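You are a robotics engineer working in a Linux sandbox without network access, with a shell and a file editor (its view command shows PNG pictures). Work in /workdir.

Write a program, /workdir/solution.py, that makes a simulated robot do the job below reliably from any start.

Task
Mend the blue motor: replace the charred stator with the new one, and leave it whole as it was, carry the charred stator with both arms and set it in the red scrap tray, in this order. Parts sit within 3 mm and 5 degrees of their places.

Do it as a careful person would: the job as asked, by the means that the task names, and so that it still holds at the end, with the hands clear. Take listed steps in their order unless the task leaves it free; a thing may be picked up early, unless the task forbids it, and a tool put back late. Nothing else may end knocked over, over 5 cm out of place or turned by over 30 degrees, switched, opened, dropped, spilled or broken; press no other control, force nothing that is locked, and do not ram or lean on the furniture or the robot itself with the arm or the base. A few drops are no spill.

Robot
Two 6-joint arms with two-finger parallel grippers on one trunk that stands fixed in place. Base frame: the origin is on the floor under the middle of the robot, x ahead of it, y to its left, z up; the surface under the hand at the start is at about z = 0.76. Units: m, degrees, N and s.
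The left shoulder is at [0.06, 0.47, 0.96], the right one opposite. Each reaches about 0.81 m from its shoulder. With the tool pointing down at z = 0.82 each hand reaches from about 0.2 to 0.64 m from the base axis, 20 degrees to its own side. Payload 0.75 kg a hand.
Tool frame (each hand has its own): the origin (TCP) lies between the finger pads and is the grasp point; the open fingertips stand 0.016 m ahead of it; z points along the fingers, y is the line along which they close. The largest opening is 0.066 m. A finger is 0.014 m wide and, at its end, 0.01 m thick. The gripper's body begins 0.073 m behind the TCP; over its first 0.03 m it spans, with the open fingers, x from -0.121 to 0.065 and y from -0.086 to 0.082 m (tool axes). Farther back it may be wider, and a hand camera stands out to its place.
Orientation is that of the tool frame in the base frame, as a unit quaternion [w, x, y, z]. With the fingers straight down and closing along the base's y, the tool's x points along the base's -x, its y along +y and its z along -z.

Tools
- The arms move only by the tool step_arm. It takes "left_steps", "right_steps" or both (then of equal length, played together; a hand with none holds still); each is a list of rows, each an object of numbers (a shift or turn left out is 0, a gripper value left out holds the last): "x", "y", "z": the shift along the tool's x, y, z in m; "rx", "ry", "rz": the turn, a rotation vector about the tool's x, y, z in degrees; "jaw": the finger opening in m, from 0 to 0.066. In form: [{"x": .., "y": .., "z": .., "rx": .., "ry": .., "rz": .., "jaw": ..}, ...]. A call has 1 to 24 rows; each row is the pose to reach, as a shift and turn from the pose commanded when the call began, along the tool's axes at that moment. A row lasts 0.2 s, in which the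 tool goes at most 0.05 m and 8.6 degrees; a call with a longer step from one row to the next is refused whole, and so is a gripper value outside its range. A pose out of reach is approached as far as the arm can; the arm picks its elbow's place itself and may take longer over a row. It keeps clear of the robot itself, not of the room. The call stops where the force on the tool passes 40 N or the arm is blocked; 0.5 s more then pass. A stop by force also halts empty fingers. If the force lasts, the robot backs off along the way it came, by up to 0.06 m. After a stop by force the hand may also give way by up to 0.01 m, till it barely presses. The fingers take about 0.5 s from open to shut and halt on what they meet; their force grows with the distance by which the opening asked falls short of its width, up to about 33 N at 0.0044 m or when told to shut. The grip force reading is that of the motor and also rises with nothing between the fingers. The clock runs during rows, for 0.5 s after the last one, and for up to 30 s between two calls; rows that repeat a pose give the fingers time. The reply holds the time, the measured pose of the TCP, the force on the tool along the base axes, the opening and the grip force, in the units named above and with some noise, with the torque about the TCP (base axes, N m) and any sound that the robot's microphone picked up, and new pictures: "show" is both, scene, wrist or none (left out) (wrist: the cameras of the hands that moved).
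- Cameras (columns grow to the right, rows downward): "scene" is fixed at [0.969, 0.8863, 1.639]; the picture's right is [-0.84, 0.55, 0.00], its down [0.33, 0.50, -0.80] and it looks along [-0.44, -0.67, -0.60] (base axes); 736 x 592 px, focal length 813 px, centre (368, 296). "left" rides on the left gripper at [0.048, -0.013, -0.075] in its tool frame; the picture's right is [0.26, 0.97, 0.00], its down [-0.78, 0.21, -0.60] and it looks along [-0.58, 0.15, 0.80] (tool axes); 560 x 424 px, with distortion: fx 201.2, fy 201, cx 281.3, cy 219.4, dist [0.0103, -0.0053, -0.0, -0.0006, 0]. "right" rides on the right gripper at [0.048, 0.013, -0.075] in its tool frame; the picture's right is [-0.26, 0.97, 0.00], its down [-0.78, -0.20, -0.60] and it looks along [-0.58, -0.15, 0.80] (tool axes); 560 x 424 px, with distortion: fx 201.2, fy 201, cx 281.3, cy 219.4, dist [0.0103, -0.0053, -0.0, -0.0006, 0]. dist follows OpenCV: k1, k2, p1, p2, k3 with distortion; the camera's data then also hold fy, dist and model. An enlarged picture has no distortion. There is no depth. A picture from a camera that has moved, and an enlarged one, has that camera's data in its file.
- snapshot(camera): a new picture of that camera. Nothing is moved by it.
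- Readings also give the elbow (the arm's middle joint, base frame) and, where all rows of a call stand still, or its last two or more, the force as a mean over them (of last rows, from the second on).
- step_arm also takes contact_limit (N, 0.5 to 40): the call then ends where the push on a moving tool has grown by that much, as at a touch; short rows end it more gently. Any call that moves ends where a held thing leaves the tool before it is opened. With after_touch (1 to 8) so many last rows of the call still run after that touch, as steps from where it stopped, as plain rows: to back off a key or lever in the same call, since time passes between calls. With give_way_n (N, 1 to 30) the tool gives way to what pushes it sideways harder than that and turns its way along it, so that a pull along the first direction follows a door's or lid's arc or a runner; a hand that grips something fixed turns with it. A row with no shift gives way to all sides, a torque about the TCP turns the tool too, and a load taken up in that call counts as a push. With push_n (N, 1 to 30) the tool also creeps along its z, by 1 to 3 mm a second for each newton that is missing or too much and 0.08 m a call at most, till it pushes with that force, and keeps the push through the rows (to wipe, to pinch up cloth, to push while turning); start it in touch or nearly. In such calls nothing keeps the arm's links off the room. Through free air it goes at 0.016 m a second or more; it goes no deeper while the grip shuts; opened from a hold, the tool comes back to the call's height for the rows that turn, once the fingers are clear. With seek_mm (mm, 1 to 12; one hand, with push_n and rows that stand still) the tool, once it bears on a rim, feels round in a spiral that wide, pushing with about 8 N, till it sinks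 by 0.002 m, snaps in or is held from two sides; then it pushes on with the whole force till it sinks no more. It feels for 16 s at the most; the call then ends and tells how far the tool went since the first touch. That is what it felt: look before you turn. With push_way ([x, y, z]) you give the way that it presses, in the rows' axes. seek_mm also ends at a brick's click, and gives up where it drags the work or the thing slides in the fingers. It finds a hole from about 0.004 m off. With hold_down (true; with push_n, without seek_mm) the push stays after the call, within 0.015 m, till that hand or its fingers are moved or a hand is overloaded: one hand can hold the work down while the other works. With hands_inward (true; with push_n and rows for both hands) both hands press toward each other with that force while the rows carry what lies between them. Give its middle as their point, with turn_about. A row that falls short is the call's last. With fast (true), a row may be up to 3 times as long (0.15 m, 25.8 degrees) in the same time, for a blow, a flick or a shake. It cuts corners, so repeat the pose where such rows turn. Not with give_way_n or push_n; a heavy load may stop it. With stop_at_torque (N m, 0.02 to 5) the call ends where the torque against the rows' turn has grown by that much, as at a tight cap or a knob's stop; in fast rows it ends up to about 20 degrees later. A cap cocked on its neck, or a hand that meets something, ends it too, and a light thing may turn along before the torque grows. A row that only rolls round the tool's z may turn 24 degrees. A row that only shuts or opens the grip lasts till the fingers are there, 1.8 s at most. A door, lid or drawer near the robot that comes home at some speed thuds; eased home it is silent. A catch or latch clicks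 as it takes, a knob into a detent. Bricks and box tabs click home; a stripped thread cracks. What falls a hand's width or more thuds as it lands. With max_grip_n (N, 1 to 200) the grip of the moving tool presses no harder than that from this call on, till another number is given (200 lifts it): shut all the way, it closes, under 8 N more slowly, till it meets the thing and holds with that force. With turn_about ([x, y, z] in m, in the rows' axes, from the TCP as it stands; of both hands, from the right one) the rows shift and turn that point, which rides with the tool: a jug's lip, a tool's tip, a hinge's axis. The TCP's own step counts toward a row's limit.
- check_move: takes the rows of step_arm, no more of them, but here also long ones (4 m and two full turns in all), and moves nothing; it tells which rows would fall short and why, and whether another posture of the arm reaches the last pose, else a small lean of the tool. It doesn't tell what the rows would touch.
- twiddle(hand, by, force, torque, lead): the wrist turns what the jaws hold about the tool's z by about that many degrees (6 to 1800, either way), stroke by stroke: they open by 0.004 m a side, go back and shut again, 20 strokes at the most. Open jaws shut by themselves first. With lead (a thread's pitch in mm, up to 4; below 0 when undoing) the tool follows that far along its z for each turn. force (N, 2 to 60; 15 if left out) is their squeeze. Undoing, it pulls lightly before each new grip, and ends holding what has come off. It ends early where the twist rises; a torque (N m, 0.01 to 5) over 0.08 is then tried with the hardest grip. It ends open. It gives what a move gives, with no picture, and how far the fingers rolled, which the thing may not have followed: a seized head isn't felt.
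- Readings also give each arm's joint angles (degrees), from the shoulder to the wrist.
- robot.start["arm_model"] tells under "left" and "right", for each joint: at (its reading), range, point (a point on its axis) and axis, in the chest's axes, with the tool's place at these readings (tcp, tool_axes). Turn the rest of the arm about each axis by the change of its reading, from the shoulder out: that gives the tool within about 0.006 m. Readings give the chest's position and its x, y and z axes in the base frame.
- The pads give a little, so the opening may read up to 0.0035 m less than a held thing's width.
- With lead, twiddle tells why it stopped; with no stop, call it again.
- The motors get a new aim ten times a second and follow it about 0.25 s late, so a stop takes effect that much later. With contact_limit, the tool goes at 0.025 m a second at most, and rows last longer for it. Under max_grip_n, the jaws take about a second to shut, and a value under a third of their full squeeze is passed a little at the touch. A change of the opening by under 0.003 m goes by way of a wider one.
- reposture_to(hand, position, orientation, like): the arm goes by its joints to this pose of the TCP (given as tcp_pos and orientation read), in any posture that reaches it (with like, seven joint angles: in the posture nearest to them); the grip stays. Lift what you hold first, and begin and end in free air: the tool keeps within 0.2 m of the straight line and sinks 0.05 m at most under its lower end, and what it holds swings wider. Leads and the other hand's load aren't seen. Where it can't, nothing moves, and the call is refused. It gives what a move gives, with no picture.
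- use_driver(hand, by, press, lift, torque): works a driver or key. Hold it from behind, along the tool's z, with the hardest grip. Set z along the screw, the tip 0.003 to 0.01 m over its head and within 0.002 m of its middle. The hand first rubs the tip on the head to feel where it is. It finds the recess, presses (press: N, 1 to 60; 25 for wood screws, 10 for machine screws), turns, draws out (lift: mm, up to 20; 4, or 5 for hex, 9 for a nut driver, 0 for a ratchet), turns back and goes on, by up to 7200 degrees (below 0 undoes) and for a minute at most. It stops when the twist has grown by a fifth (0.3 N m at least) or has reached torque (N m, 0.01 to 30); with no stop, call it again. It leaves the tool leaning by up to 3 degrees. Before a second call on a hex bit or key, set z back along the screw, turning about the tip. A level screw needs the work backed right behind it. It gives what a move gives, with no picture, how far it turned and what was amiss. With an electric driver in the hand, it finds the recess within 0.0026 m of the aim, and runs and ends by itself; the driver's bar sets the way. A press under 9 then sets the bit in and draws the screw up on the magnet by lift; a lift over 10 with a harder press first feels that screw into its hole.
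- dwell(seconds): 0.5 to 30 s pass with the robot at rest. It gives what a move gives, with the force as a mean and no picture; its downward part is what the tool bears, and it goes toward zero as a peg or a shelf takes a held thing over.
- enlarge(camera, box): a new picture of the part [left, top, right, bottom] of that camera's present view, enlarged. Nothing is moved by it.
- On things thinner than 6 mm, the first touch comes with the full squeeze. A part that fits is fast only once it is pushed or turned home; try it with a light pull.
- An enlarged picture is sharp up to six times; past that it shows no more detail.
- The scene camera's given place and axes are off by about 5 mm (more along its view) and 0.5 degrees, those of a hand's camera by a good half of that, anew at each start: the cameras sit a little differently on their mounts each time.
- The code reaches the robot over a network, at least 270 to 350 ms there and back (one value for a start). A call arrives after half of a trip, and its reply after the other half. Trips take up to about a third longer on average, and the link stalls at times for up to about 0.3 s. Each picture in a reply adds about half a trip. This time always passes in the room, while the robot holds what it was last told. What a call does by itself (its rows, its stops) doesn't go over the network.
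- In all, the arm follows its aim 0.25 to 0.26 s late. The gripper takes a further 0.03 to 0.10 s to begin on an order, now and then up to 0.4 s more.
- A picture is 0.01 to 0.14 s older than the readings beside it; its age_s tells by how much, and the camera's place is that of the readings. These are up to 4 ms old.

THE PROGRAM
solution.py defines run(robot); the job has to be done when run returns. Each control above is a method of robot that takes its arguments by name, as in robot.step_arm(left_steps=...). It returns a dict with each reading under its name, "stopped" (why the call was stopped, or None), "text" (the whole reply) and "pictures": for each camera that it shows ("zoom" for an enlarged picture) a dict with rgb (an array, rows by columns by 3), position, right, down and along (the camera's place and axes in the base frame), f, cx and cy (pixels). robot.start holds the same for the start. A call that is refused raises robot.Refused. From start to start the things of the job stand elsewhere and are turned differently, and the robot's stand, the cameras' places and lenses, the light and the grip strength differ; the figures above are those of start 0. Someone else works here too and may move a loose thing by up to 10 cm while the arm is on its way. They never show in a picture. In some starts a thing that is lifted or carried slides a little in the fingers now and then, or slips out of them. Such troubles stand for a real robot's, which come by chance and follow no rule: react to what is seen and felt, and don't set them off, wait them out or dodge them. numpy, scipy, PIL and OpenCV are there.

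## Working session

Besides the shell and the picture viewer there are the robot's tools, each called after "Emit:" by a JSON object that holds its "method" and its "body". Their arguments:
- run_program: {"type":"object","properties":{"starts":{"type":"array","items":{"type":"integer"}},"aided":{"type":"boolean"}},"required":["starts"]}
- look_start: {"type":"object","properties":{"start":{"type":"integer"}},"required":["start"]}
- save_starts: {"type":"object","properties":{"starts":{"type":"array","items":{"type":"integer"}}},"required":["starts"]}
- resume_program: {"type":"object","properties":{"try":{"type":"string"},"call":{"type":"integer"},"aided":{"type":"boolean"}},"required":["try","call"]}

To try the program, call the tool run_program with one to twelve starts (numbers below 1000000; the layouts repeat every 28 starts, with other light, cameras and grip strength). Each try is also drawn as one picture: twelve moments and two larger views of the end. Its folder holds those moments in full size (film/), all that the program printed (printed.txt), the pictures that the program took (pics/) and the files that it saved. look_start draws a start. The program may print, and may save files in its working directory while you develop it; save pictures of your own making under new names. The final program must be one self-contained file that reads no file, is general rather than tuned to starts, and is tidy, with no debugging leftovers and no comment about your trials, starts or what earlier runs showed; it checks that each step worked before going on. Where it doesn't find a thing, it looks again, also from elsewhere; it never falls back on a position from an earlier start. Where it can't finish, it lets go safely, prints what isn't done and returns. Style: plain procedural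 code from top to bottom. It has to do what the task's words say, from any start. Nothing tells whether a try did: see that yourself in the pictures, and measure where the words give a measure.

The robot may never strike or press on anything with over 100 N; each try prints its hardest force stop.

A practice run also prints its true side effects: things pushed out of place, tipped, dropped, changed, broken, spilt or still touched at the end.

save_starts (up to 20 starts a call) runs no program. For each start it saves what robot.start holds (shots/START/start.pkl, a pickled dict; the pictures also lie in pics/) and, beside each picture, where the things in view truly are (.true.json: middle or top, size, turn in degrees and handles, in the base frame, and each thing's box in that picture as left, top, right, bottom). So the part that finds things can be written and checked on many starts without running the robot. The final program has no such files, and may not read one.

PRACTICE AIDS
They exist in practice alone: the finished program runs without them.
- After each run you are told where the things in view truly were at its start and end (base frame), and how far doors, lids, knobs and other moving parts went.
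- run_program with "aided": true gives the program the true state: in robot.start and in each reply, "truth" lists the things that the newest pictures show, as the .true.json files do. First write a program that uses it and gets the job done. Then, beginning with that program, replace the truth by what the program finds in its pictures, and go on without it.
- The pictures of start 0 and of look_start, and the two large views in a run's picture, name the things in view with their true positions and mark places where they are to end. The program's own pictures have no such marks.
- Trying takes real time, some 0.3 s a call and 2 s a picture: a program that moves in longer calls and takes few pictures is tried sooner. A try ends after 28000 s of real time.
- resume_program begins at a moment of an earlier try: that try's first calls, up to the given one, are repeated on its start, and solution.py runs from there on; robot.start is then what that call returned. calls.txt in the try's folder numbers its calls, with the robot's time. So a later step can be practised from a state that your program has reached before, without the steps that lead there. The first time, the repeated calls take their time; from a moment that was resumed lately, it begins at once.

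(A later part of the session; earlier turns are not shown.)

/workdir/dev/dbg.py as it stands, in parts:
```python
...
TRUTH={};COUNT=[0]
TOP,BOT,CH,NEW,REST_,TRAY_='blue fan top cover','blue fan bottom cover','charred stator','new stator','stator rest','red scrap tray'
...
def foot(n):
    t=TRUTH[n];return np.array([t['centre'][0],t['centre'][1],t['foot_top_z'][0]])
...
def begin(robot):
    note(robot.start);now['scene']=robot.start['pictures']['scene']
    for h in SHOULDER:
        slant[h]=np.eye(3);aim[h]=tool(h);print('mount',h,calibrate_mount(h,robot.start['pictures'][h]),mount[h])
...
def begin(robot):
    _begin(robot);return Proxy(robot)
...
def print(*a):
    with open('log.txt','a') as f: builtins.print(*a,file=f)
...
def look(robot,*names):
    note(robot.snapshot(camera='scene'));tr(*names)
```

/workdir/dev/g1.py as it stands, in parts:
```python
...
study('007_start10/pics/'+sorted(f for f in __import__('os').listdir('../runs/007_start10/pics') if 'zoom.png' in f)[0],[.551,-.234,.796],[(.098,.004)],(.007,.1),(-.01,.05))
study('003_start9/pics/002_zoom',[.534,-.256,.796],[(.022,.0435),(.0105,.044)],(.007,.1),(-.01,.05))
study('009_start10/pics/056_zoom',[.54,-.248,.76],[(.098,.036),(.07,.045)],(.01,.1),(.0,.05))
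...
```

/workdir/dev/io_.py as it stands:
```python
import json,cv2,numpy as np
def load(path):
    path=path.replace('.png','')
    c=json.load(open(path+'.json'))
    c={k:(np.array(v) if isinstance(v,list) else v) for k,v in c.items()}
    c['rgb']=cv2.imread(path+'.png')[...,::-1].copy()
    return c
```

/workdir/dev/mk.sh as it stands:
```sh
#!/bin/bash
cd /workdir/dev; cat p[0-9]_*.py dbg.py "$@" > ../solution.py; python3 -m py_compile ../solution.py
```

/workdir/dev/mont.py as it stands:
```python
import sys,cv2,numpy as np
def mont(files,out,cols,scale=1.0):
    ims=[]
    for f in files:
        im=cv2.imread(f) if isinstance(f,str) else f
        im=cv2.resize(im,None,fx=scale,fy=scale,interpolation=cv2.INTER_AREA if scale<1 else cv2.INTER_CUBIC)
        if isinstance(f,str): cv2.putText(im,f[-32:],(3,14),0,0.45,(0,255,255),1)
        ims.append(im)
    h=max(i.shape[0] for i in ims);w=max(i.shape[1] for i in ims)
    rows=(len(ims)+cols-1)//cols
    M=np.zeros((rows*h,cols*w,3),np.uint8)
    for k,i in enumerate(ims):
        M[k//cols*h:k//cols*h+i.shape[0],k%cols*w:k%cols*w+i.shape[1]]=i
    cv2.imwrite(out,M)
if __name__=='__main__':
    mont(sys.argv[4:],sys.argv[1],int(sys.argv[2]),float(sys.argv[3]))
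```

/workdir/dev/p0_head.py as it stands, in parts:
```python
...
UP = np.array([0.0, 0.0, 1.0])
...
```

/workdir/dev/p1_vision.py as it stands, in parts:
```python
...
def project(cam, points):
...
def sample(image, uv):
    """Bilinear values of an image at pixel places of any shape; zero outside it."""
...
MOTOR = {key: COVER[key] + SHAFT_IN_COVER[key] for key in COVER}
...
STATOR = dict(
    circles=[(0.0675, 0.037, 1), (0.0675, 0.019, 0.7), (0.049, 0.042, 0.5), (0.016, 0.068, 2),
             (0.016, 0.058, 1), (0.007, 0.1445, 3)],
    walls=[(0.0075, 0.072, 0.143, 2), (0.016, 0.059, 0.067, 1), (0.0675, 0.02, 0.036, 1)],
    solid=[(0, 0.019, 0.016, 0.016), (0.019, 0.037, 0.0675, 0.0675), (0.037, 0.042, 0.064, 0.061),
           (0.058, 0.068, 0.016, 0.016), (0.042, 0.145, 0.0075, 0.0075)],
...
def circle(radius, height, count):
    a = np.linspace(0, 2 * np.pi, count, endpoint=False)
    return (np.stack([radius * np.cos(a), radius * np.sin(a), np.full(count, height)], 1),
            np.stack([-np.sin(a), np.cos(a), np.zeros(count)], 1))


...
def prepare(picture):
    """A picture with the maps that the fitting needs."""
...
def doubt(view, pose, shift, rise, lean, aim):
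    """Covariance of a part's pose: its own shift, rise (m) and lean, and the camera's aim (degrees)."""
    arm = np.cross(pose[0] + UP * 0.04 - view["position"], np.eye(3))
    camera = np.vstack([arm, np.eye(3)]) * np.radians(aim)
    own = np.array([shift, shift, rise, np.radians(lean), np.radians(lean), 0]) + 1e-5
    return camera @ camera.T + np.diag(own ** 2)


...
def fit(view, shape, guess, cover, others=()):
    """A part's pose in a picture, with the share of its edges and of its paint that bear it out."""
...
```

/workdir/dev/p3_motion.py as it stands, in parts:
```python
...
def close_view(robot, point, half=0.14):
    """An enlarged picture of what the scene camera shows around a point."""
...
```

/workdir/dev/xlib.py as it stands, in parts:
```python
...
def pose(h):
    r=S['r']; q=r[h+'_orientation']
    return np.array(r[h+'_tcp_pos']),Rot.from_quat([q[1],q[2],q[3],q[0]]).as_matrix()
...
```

View /workdir/dev/m1.png

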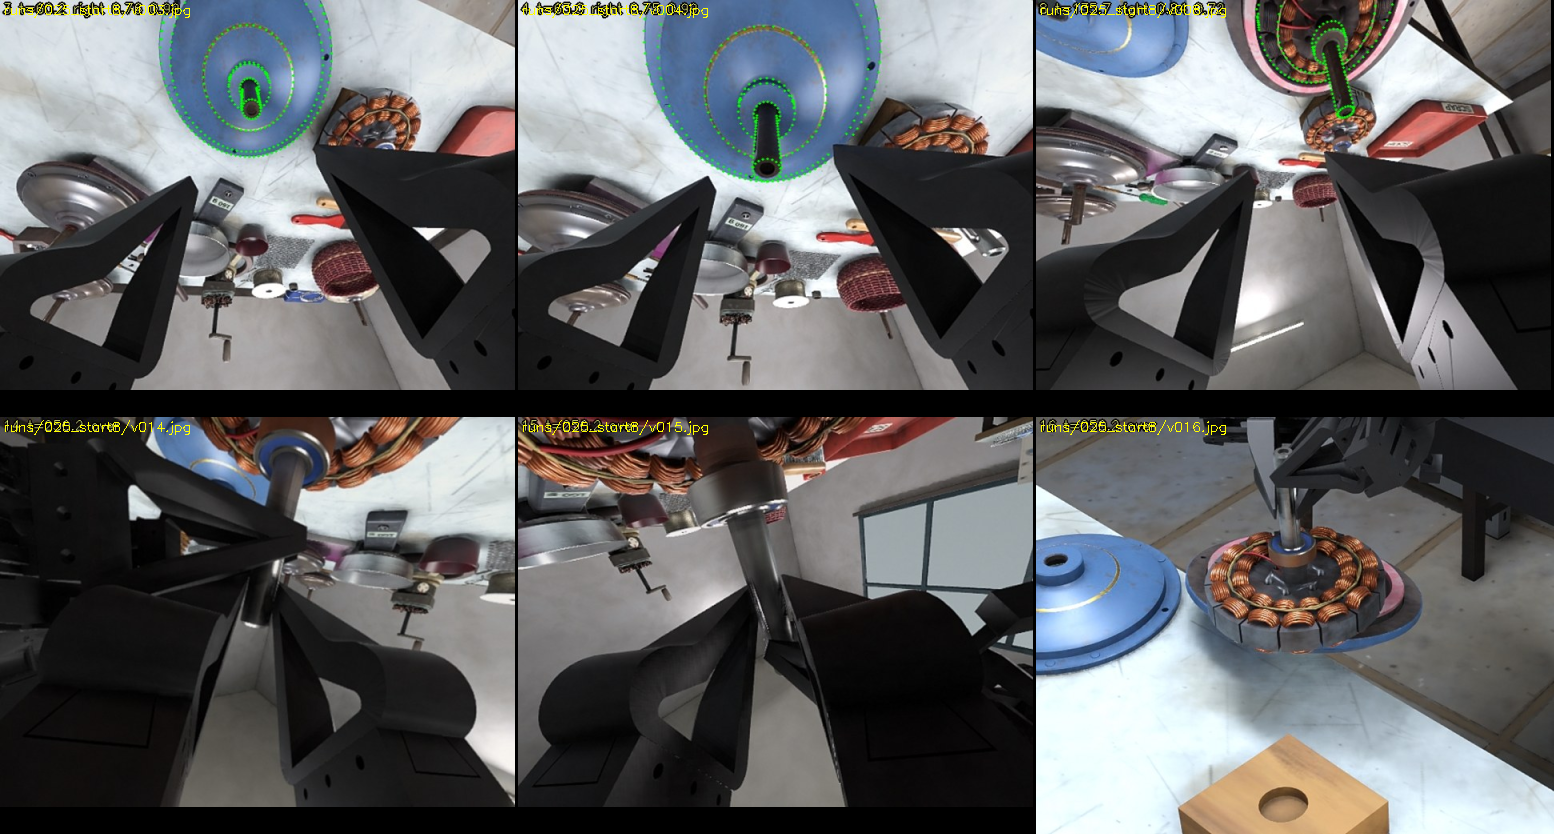

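```bash
cd /workdir; cat dev/vt.py dev/edge.py; ls shots/8 shots/8/pics; python3 -c "
import json
for t in json.load(open('shots/8/pics/000_scene.true.json')):
    if 'tray' in str(t) or 'rest' in str(t): print(t)
"; grep -n "== carry2" -A 200 runs/025_start8/log.txt | grep -A3 "glide l" | cut -c1-150 | tail -44
```

```text
import sys,time;sys.path.insert(0,'/workdir/dev')
from io_ import *
from mont import mont
import glob
for f in sorted(glob.glob('/workdir/dev/p[0-9]_*.py')): exec(compile(open(f).read(),f,'exec'))
np.set_printoptions(precision=4,suppress=True,linewidth=200)
def draw(view,items,scale=1.5,crop=None):
    im=cv2.resize(view['rgb'][...,::-1],None,fx=scale,fy=scale,interpolation=cv2.INTER_CUBIC)
    if 'clear' in view: 
        m=cv2.resize(view['clear'],(im.shape[1],im.shape[0]))<0.5;im[m]=(im[m]*0.6+np.array([40,0,40])).astype('uint8')
    for k,(shape,pose) in enumerate(items):
        pts=outline(view,shape,pose,[i for i in items if i[1] is not pose])[0]
        for u in (project(view,placed(pose,pts))+0.5)*scale-0.5: cv2.circle(im,tuple(int(round(x*8)) for x in u),9,[(0,255,0),(0,255,255),(255,0,255),(255,255,0)][k%4],-1,cv2.LINE_AA,3)
    return im
MA={'right':(np.array([0.0481,0.0128,-0.0747]),np.array([[-0.2563,0.9666,0],[-0.7758,-0.2054,-0.5965],[-0.5766,-0.1532,0.8026]])),
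'left':(np.array([0.0484,-0.0128,-0.0746]),np.array([[0.2564,0.9666,0],[-0.7759,0.2057,-0.5963],[-0.5764,0.1529,0.8028]]))}
def tool_of(c,h):
    P,A=MA[h];R=np.array([c['right'],c['down'],c['along']]).T@A
    u,_,v=np.linalg.svd(R);R=u@v
    return c['position']-R@P,R
import pickle,numpy as np,cv2,sys
def top(cam,z,x0=0.3,x1=0.9,y0=-0.9,y1=0.6,res=0.002):
    xs=np.arange(x1,x0,-res);ys=np.arange(y1,y0,-res)
    X,Y=np.meshgrid(xs,ys,indexing='ij');d=np.stack([X,Y,np.full_like(X,z)],-1)-cam['position']
    w=d@cam['along'];u=cam['cx']+cam['f']*(d@cam['right'])/w;v=cam['cy']+cam['f']*(d@cam['down'])/w
    im=cv2.remap(cam['rgb'][...,::-1].copy(),u.astype('f'),v.astype('f'),cv2.INTER_LINEAR)
    for x in np.arange(0.4,0.9,0.1): cv2.line(im,(0,int(round((x1-x)/res))),(2000,int(round((x1-x)/res))),(0,255,0),1)
    for y in np.arange(-0.8,0.6,0.2): cv2.line(im,(int(round((y1-y)/res)),0),(int(round((y1-y)/res)),2000),(0,255,0),1)
    for sy in(0.47,-0.47): cv2.circle(im,(int((y1-sy)/res),int((x1-0.06)/res)),int(0.76/res),(255,0,255),1)
    return im
if __name__=='__main__':
    from mont import mont
    ims=[]
    for s in sys.argv[1:]:
        im=top(pickle.load(open(f'shots/{s}/start.pkl','rb'))['pictures']['scene'],0.76);cv2.putText(im,s,(5,20),0,0.7,(0,255,255),2);ims.append(im)
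    mont(ims,'dev/m1.png',3,0.85)
shots/8:
pics
start.pkl

shots/8/pics:
000_left.json
000_left.png
000_left.true.json
000_right.json
000_right.png
000_right.true.json
000_scene.json
000_scene.png
000_scene.true.json
174-  glide l t=228.7 p=[ 0.5771 -0.014   0.9208] a=[-56   4   1] F=[-7 10 -4] o=0.0146 lag=[-10 -15  11] w=10
175-  glide r t=228.7 p=[0.5782 0.0046 0.8964] a=[-76  -3  -1] F=[-1 -4  7] o=0.0142 lag=[-10   2 -20] w=-26
176-     T new  [ 0.592 -0.006  0.779] y-90 t1 | bott [ 0.463 -0.13   0.76 ] y-86 t0
177-  glide l t=230.8 p=[ 0.5756 -0.0157  0.9219] a=[-56   4   1] F=[-10  13 -12] o=0.0146 lag=[ -4 -16  32] w=11
178-  glide r t=230.8 p=[0.577  0.0028 0.8973] a=[-76  -2  -1] F=[ 6  2 -1] o=0.0142 lag=[-4  1  1] w=-25
179-     T new  [ 0.592 -0.007  0.78 ] y-90 t1 | bott [ 0.463 -0.13   0.76 ] y-86 t0
180-  glide l t=232.9 p=[ 0.5803 -0.0206  0.9374] a=[-58   3   2] F=[ -7  10 -12] o=0.0146 lag=[ -3 -13  39] w=11
181-  glide r t=232.9 p=[ 0.5833 -0.0026  0.9125] a=[-77  -3  -3] F=[ 6  4 -3] o=0.0142 lag=[-5  5  8] w=-25
182-     T new  [ 0.599 -0.013  0.794] y-90 t2 | bott [ 0.463 -0.13   0.76 ] y-86 t0
183-  glide l t=235.0 p=[ 0.586  -0.0234  0.9579] a=[-59   3   2] F=[ -9  12 -14] o=0.0146 lag=[ -3 -12  40] w=14
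184-  glide r t=235.0 p=[ 0.5889 -0.0054  0.9331] a=[-78  -3  -2] F=[ 0 -3 -2] o=0.0142 lag=[-4  6  9] w=-24
185-     T new  [ 0.605 -0.016  0.815] y-90 t2 | bott [ 0.463 -0.13   0.76 ] y-86 t0
186-  glide l t=240.1 p=[ 0.5428 -0.0655  0.9545] a=[-58   3   0] F=[ 10 -10 -12] o=0.0146 lag=[-6 -9 46] w=14
187-  glide r t=240.1 p=[ 0.5446 -0.0466  0.9297] a=[-77  -3   2] F=[ 7  4 -6] o=0.0142 lag=[-6  8 14] w=-32
188-     T new  [ 0.558 -0.056  0.81 ] y-92 t3 | bott [ 0.463 -0.13   0.76 ] y-86 t0
189-  glide l t=245.3 p=[ 0.4966 -0.104   0.9541] a=[-59   3   1] F=[ 12 -13 -11] o=0.0145 lag=[-7 -7 51] w=13
190-  glide r t=245.3 p=[ 0.4992 -0.0853  0.9297] a=[-77  -2   2] F=[ 10   6 -12] o=0.0142 lag=[-8 10 20] w=-41
191-     T new  [ 0.514 -0.094  0.81 ] y-93 t2 | bott [ 0.444 -0.149  0.753] y-72 t3
192-  glide l t=250.2 p=[ 0.4498 -0.1377  0.9565] a=[-59   3   1] F=[  7 -12 -12] o=0.0145 lag=[-5 -6 53] w=13
193-  glide r t=250.2 p=[ 0.4537 -0.1196  0.9322] a=[-78  -2   0] F=[  5   4 -14] o=0.0142 lag=[-8 11 22] w=-48
194-     T new  [ 0.468 -0.129  0.815] y-92 t1 | bott [ 0.412 -0.186  0.72 ] y-34 t14
195-   V 14 t=250.2 over 
```

```bash
cd /workdir; cat dev/io_.py; python3 -c "
import json
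d=json.load(open('shots/8/pics/000_scene.true.json'))
print(type(d), list(d)[:5] if isinstance(d,dict) else '')
for t in (d['things'] if isinstance(d,dict) and 'things' in d else d):
    if 'tray' in str(t) or 'rest' in str(t): print(t)
"; cat > dev/t3.py <<'EOF'
from vt import *
import pickle,json
ims=[]
for s in (8,0,5,11,3,17,21,22):
    c=pickle.load(open(f'/workdir/shots/{s}/start.pkl','rb'))['pictures']['scene']
    im=c['rgb'][...,::-1].copy()
    e=0.435 if s in (5,8,9,10,14,15,16,17,19,20,21,23) else 0.385
    for p in [(e+0.06+a,0.163+b,0.79) for a in(-0.095,0.095) for b in (-0.1,0.1)]:
        cv2.circle(im,tuple(int(x) for x in project(c,np.array(p))),4,(0,255,0),-1)
    cv2.putText(im,str(s),(5,20),0,0.7,(0,255,255),2);ims.append(im)
mont(ims,'/workdir/dev/m1.png',4,0.6)
EOF
cd dev; python3 t3.py
```

```text
import json,cv2,numpy as np
def load(path):
    path=path.replace('.png','')
    c=json.load(open(path+'.json'))
    c={k:(np.array(v) if isinstance(v,list) else v) for k,v in c.items()}
    c['rgb']=cv2.imread(path+'.png')[...,::-1].copy()
    return c
<class 'dict'> ['time_s', 'things']
{'name': 'stator rest', 'centre': [0.571, -0.003, 0.775], 'size': [0.1, 0.1, 0.03], 'yaw': -91.0, 'tilt': 0, 'foot_top_z': [0.76, 0.79], 'box': [228, 407, 357, 478]}
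{'name': 'red scrap tray', 'centre': [0.581, 0.195, 0.777], 'size': [0.2, 0.19, 0.035], 'yaw': -82.0, 'tilt': 0, 'foot_top_z': [0.76, 0.795], 'box': [291, 414, 563, 592]}
```

View /workdir/dev/m1.png

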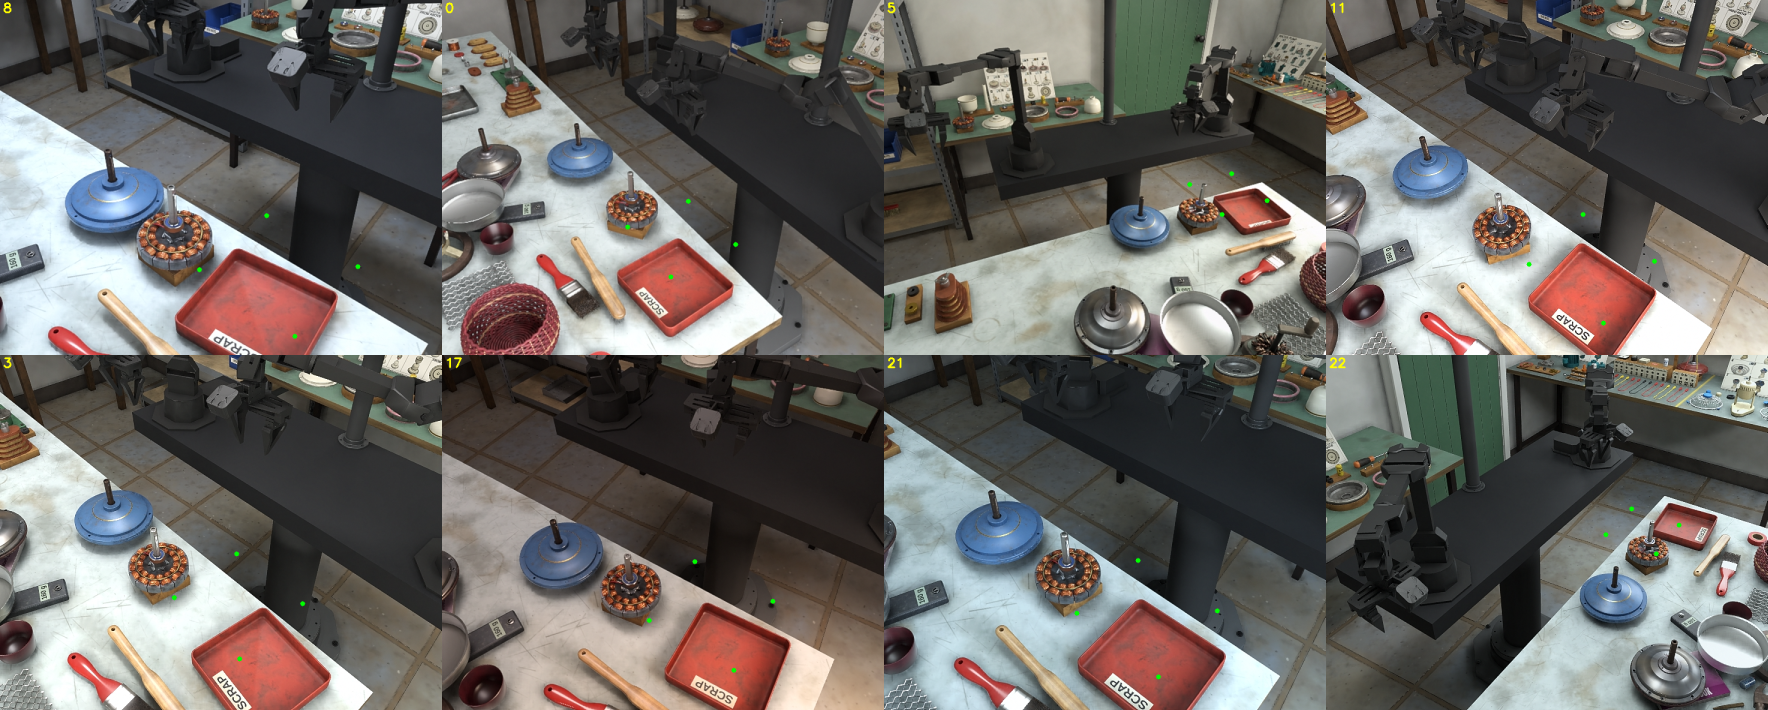

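```bash
cd /workdir; cat > dev/e12.py <<'EOF'
def run(robot):
    robot=begin(robot);look(robot,TOP,NEW)
    close_view(robot,foot(TOP)+UP*0.03,0.13);close_view(robot,foot(NEW)+UP*0.05,0.13)
    close_view(robot,foot(TRAY_) if TRAY_ in TRUTH else np.array([0.53,0.25,0.78]),0.19)
EOF
dev/mk.sh e12.py; cat > dev/t4.py <<'EOF'
from vt import *
import pickle,json
for s in range(28):
    c=pickle.load(open(f'/workdir/shots/{s}/start.pkl','rb'))['pictures']['scene']
    print(s,c['position'].round(2),round(c['f']),end=' | ')
EOF
cd dev; python3 t4.py
```

```text
0 [0.97 0.89 1.64] 813 | 1 [1.26 0.56 1.61] 813 | 2 [0.8  0.36 1.65] 694 | 3 [0.86 0.55 1.54] 715 | 4 [0.92 0.44 1.51] 723 | 5 [ 1.24 -0.64  1.53] 556 | 6 [ 0.77 -0.62  1.41] 612 | 7 [0.96 0.5  1.42] 751 | 8 [0.99 0.47 1.41] 792 | 9 [ 1.21 -0.08  1.36] 777 | 10 [1.18 0.28 1.39] 696 | 11 [0.88 0.42 1.54] 668 | 12 [1.13 0.26 1.41] 704 | 13 [1.07 0.4  1.42] 716 | 14 [1.06 0.35 1.45] 731 | 15 [ 1.14 -0.21  1.47] 787 | 16 [0.98 0.6  1.43] 717 | 17 [0.96 0.34 1.57] 694 | 18 [1.02 0.33 1.53] 694 | 19 [1.01 0.27 1.55] 701 | 20 [ 0.98 -0.34  1.53] 641 | 21 [0.94 0.46 1.51] 744 | 22 [ 0.95 -1.19  1.81] 813 | 23 [1.02 0.01 1.59] 787 | 24 [1.06 0.71 1.71] 813 | 25 [ 1.1  -0.06  1.5 ] 775 | 26 [ 1.04 -0.43  1.36] 710 | 27 [1.06 0.25 1.45] 716 | 
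```

Emit:
{"method": "run_program", "body": {"starts": [0,5,8,17,22,13], "aided": true}}

```text
start 0: the program ran to its end; ended at 2 s after 4 calls; force stops 0; side effects: none; picture: runs/027_start0/film.png
truly, at the start (base frame, m): blue fan bottom cover middle [0.511, -0.281, 0.778], turned -90.0 degrees; new stator middle [0.509, 0.032, 0.853], turned -55.0 degrees; blue fan top cover middle [0.511, -0.281, 0.818], turned -90.0 degrees; charred stator middle [0.511, -0.281, 0.837], turned -90.0 degrees; scrap top [0.544, 0.28, 0.764], turned -85.0 degrees; stator rest middle [0.509, 0.032, 0.775], turned -55.0 degrees; red scrap tray middle [0.544, 0.28, 0.777], turned -85.0 degrees; grey fan top cover middle [0.758, -0.378, 0.833], turned 130.0 degrees; wire brush middle [0.685, 0.17, 0.78], turned 87.0 degrees; grey fan stator middle [0.758, -0.378, 0.853], turned 130.0 degrees; grey fan bottom cover middle [0.758, -0.378, 0.794], turned 130.0 degrees; tare key middle [0.704, -0.142, 0.781], slid to -0.0 (shut 0.0, open 0.002)
truly, at the end (base frame, m): blue fan bottom cover middle [0.511, -0.281, 0.778], turned -90.0 degrees; new stator middle [0.509, 0.032, 0.853], turned -55.0 degrees; blue fan top cover middle [0.511, -0.281, 0.818], turned -90.0 degrees; charred stator middle [0.511, -0.281, 0.837], turned -90.0 degrees; scrap top [0.544, 0.28, 0.764], turned -85.0 degrees; stator rest middle [0.509, 0.032, 0.775], turned -55.0 degrees; red scrap tray middle [0.544, 0.28, 0.777], turned -85.0 degrees; grey fan top cover middle [0.758, -0.378, 0.833], turned 130.0 degrees; grey fan stator middle [0.758, -0.378, 0.853], turned 130.0 degrees; wire brush middle [0.685, 0.17, 0.78], turned 87.0 degrees; grey fan bottom cover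 middle [0.758, -0.378, 0.794], turned 130.0 degrees; tare key middle [0.704, -0.142, 0.781], slid to -0.0 (shut 0.0, open 0.002)
truly, parts that move: tare key slides from 0 (shut) to 2 (open) mm: -0 at the start, -0 to -0 on the way, -0 at the end

start 5: the program ran to its end; ended at 2 s after 4 calls; force stops 0; side effects: none; picture: runs/027_start5/film.png
truly, at the start (base frame, m): blue fan bottom cover middle [0.517, -0.2, 0.778], turned -95.0 degrees; new stator middle [0.549, 0.01, 0.853], turned -93.0 degrees; blue fan top cover middle [0.517, -0.2, 0.818], turned -95.0 degrees; charred stator middle [0.517, -0.2, 0.837], turned -95.0 degrees; scrap top [0.58, 0.22, 0.764], turned -95.0 degrees; stator rest middle [0.549, 0.01, 0.775], turned -93.0 degrees; red scrap tray middle [0.58, 0.22, 0.777], turned -95.0 degrees; black cone middle [0.51, -0.88, 0.778], turned -90.0 degrees; cone holder middle [0.54, -0.88, 0.768], turned 0.0 degrees; sample former set middle [0.59, -0.785, 0.823], turned -90.0 degrees; brass thumb nut middle [0.57, -0.88, 0.783], turned -90.0 degrees
truly, at the end (base frame, m): blue fan bottom cover middle [0.517, -0.2, 0.778], turned -95.0 degrees; new stator middle [0.549, 0.01, 0.853], turned -93.0 degrees; blue fan top cover middle [0.517, -0.2, 0.818], turned -95.0 degrees; charred stator middle [0.517, -0.2, 0.837], turned -95.0 degrees; scrap top [0.58, 0.22, 0.764], turned -95.0 degrees; stator rest middle [0.549, 0.01, 0.775], turned -93.0 degrees; red scrap tray middle [0.58, 0.22, 0.777], turned -95.0 degrees; black cone middle [0.51, -0.88, 0.778], turned -90.0 degrees; cone holder middle [0.54, -0.88, 0.768], turned 0.0 degrees; sample former set middle [0.59, -0.785, 0.823], turned -90.0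 degrees; brass thumb nut middle [0.57, -0.88, 0.783], turned -90.0 degrees

start 8: the program ran to its end; ended at 3 s after 4 calls; force stops 0; side effects: none; picture: runs/027_start8/film.png
truly, at the start (base frame, m): blue fan bottom cover middle [0.558, -0.193, 0.778], turned -92.0 degrees; new stator middle [0.571, -0.003, 0.853], turned -91.0 degrees; blue fan top cover middle [0.558, -0.193, 0.818], turned -92.0 degrees; charred stator middle [0.558, -0.193, 0.837], turned -92.0 degrees; scrap top [0.581, 0.195, 0.764], turned -82.0 degrees; stator rest middle [0.571, -0.003, 0.775], turned -91.0 degrees; red scrap tray middle [0.581, 0.195, 0.777], turned -82.0 degrees
truly, at the end (base frame, m): blue fan bottom cover middle [0.558, -0.193, 0.778], turned -92.0 degrees; new stator middle [0.571, -0.003, 0.853], turned -91.0 degrees; blue fan top cover middle [0.558, -0.193, 0.818], turned -92.0 degrees; charred stator middle [0.558, -0.193, 0.837], turned -92.0 degrees; scrap top [0.581, 0.195, 0.764], turned -82.0 degrees; stator rest middle [0.571, -0.003, 0.775], turned -91.0 degrees; red scrap tray middle [0.581, 0.195, 0.777], turned -82.0 degrees

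start 17: the program ran to its end; ended at 2 s after 4 calls; force stops 0; side effects: none; picture: runs/027_start17/film.png
truly, at the start (base frame, m): blue fan bottom cover middle [0.56, -0.219, 0.778], turned -89.0 degrees; new stator middle [0.558, -0.013, 0.853], turned -81.0 degrees; blue fan top cover middle [0.56, -0.219, 0.818], turned -89.0 degrees; charred stator middle [0.559, -0.219, 0.837], turned -89.0 degrees; scrap top [0.572, 0.24, 0.764], turned -86.0 degrees; stator rest middle [0.558, -0.013, 0.775], turned -81.0 degrees
truly, at the end (base frame, m): blue fan bottom cover middle [0.56, -0.219, 0.778], turned -89.0 degrees; new stator middle [0.558, -0.013, 0.853], turned -81.0 degrees; blue fan top cover middle [0.56, -0.219, 0.818], turned -89.0 degrees; charred stator middle [0.559, -0.219, 0.837], turned -89.0 degrees; scrap top [0.572, 0.24, 0.764], turned -86.0 degrees; stator rest middle [0.558, -0.013, 0.775], turned -81.0 degrees; red scrap tray middle [0.572, 0.24, 0.777], turned -86.0 degrees

start 22: the program ran to its end; ended at 2 s after 4 calls; force stops 0; side effects: none; picture: runs/027_start22/film.png
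truly, at the start (base frame, m): blue fan bottom cover middle [0.511, -0.199, 0.778], turned -94.0 degrees; new stator middle [0.508, 0.046, 0.853], turned -112.0 degrees; blue fan top cover middle [0.511, -0.199, 0.818], turned -94.0 degrees; charred stator middle [0.511, -0.199, 0.837], turned -94.0 degrees; scrap top [0.541, 0.29, 0.764], turned -86.0 degrees; black cone middle [0.46, -0.83, 0.778], turned -90.0 degrees; cone holder middle [0.49, -0.83, 0.768], turned 0.0 degrees; brass thumb nut middle [0.52, -0.83, 0.783], turned -90.0 degrees; stator rest middle [0.508, 0.046, 0.775], turned -112.0 degrees; sample former set middle [0.54, -0.735, 0.823], turned -90.0 degrees
truly, at the end (base frame, m): blue fan bottom cover middle [0.511, -0.199, 0.778], turned -94.0 degrees; new stator middle [0.508, 0.046, 0.853], turned -112.0 degrees; blue fan top cover middle [0.511, -0.199, 0.818], turned -94.0 degrees; charred stator middle [0.511, -0.199, 0.837], turned -94.0 degrees; scrap top [0.541, 0.29, 0.764], turned -86.0 degrees; black cone middle [0.46, -0.83, 0.778], turned -90.0 degrees; cone holder middle [0.49, -0.83, 0.768], turned 0.0 degrees; brass thumb nut middle [0.52, -0.83, 0.783], turned -90.0 degrees; stator rest middle [0.508, 0.046, 0.775], turned -112.0 degrees; sample former set middle [0.54, -0.735, 0.823], turned -90.0 degrees

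start 13: the program ran to its end; ended at 3 s after 4 calls; force stops 0; side effects: none; picture: runs/027_start13/film.png
truly, at the start (base frame, m): blue fan bottom cover middle [0.502, -0.195, 0.778], turned -98.0 degrees; new stator middle [0.548, 0.026, 0.853], turned -96.0 degrees; blue fan top cover middle [0.502, -0.195, 0.818], turned -98.0 degrees; charred stator middle [0.502, -0.195, 0.837], turned -98.0 degrees; scrap top [0.548, 0.297, 0.764], turned -90.0 degrees; stator rest middle [0.548, 0.026, 0.775], turned -96.0 degrees; red scrap tray middle [0.548, 0.297, 0.777], turned -90.0 degrees; wire brush middle [0.685, 0.17, 0.78], turned 87.0 degrees
truly, at the end (base frame, m): blue fan bottom cover middle [0.502, -0.195, 0.778], turned -98.0 degrees; new stator middle [0.548, 0.026, 0.853], turned -96.0 degrees; blue fan top cover middle [0.502, -0.195, 0.818], turned -98.0 degrees; charred stator middle [0.502, -0.195, 0.837], turned -98.0 degrees; scrap top [0.548, 0.297, 0.764], turned -90.0 degrees; stator rest middle [0.548, 0.026, 0.775], turned -96.0 degrees; red scrap tray middle [0.548, 0.297, 0.777], turned -90.0 degrees; wire brush middle [0.685, 0.17, 0.78], turned 87.0 degrees
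```

```bash
cd /workdir; cat > dev/t5.py <<'EOF'
from vt import *
import json
def topv(view,pose,h,R=0.11,res=0.0005):
    a=np.arange(R,-R,-res);X,Y=np.meshgrid(a,a,indexing='ij')
    P=pose[0]+np.stack([X,Y,np.full_like(X,h)],-1)
    return sample(view['rgb'],project(view,P))[...,::-1]
ims=[]
for s in (0,5,8,17,22,13):
    d=f'/workdir/runs/027_start{s}/pics/'
    T={t['name']:t for t in json.load(open(f'/workdir/shots/{s}/pics/000_scene.true.json'))['things']}
    for f,n,shape,h in (('002_zoom','blue fan top cover',MOTOR,0.005),('003_zoom','new stator',STATOR,0.044)):
        v=prepare(load(d+f));t=T[n];g=(np.array(t['centre'][:2]+t['foot_top_z'][:1]),np.eye(3))
        p,sh,pa=fit(v,shape,g,doubt(v,g,0.015,0.015,0.1,0))
        print(s,n,((p[0]-g[0])*1000).round(1),round(sh,2),round(pa,2),t['yaw'])
        im=topv(v,p,h,0.11 if h<0.01 else 0.075,0.0005 if h<0.01 else 0.075/220)[:440,:440].copy();cv2.putText(im,f"{s} {t['yaw']}",(5,20),0,0.6,(0,255,255),2);ims.append(im)
mont(ims,'/workdir/dev/m1.png',4,1.0)
EOF
cd dev; ls ../runs/027_start0/pics; python3 t5.py
```

```text
000_left.json
000_left.png
000_right.json
000_right.png
000_scene.json
000_scene.png
001_scene.json
001_scene.png
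002_zoom.json
002_zoom.png
003_zoom.json
003_zoom.png
004_zoom.json
004_zoom.png
0 blue fan top cover [-2.7  0.5  3.6] 0.7 0.95 -90.0
0 new stator [-3.9 -4.2 -0. ] 0.81 0.89 -55.0
5 blue fan top cover [  0.3 -13.  -17.2] 0.75 0.96 -95.0
5 new stator [ -4.1  -9.5 -23.8] 0.77 0.75 -93.0
8 blue fan top cover [11.5 -3.7  1.8] 0.69 0.97 -92.0
8 new stator [ 7.1 -7.  -1.4] 0.75 0.77 -91.0
17 blue fan top cover [1.3 9.  7.6] 0.74 0.95 -89.0
17 new stator [-3.7  1.6 -4.1] 0.8 0.89 -81.0
22 blue fan top cover [10.9 -8.2  3.3] 0.71 0.98 -94.0
22 new stator [ 7.4  1.4 -5.5] 0.77 0.83 -112.0
13 blue fan top cover [ 9.1 -6.4 -0.1] 0.61 0.98 -98.0
13 new stator [ -1.9 -13.9 -13.5] 0.65 0.81 -96.0
```

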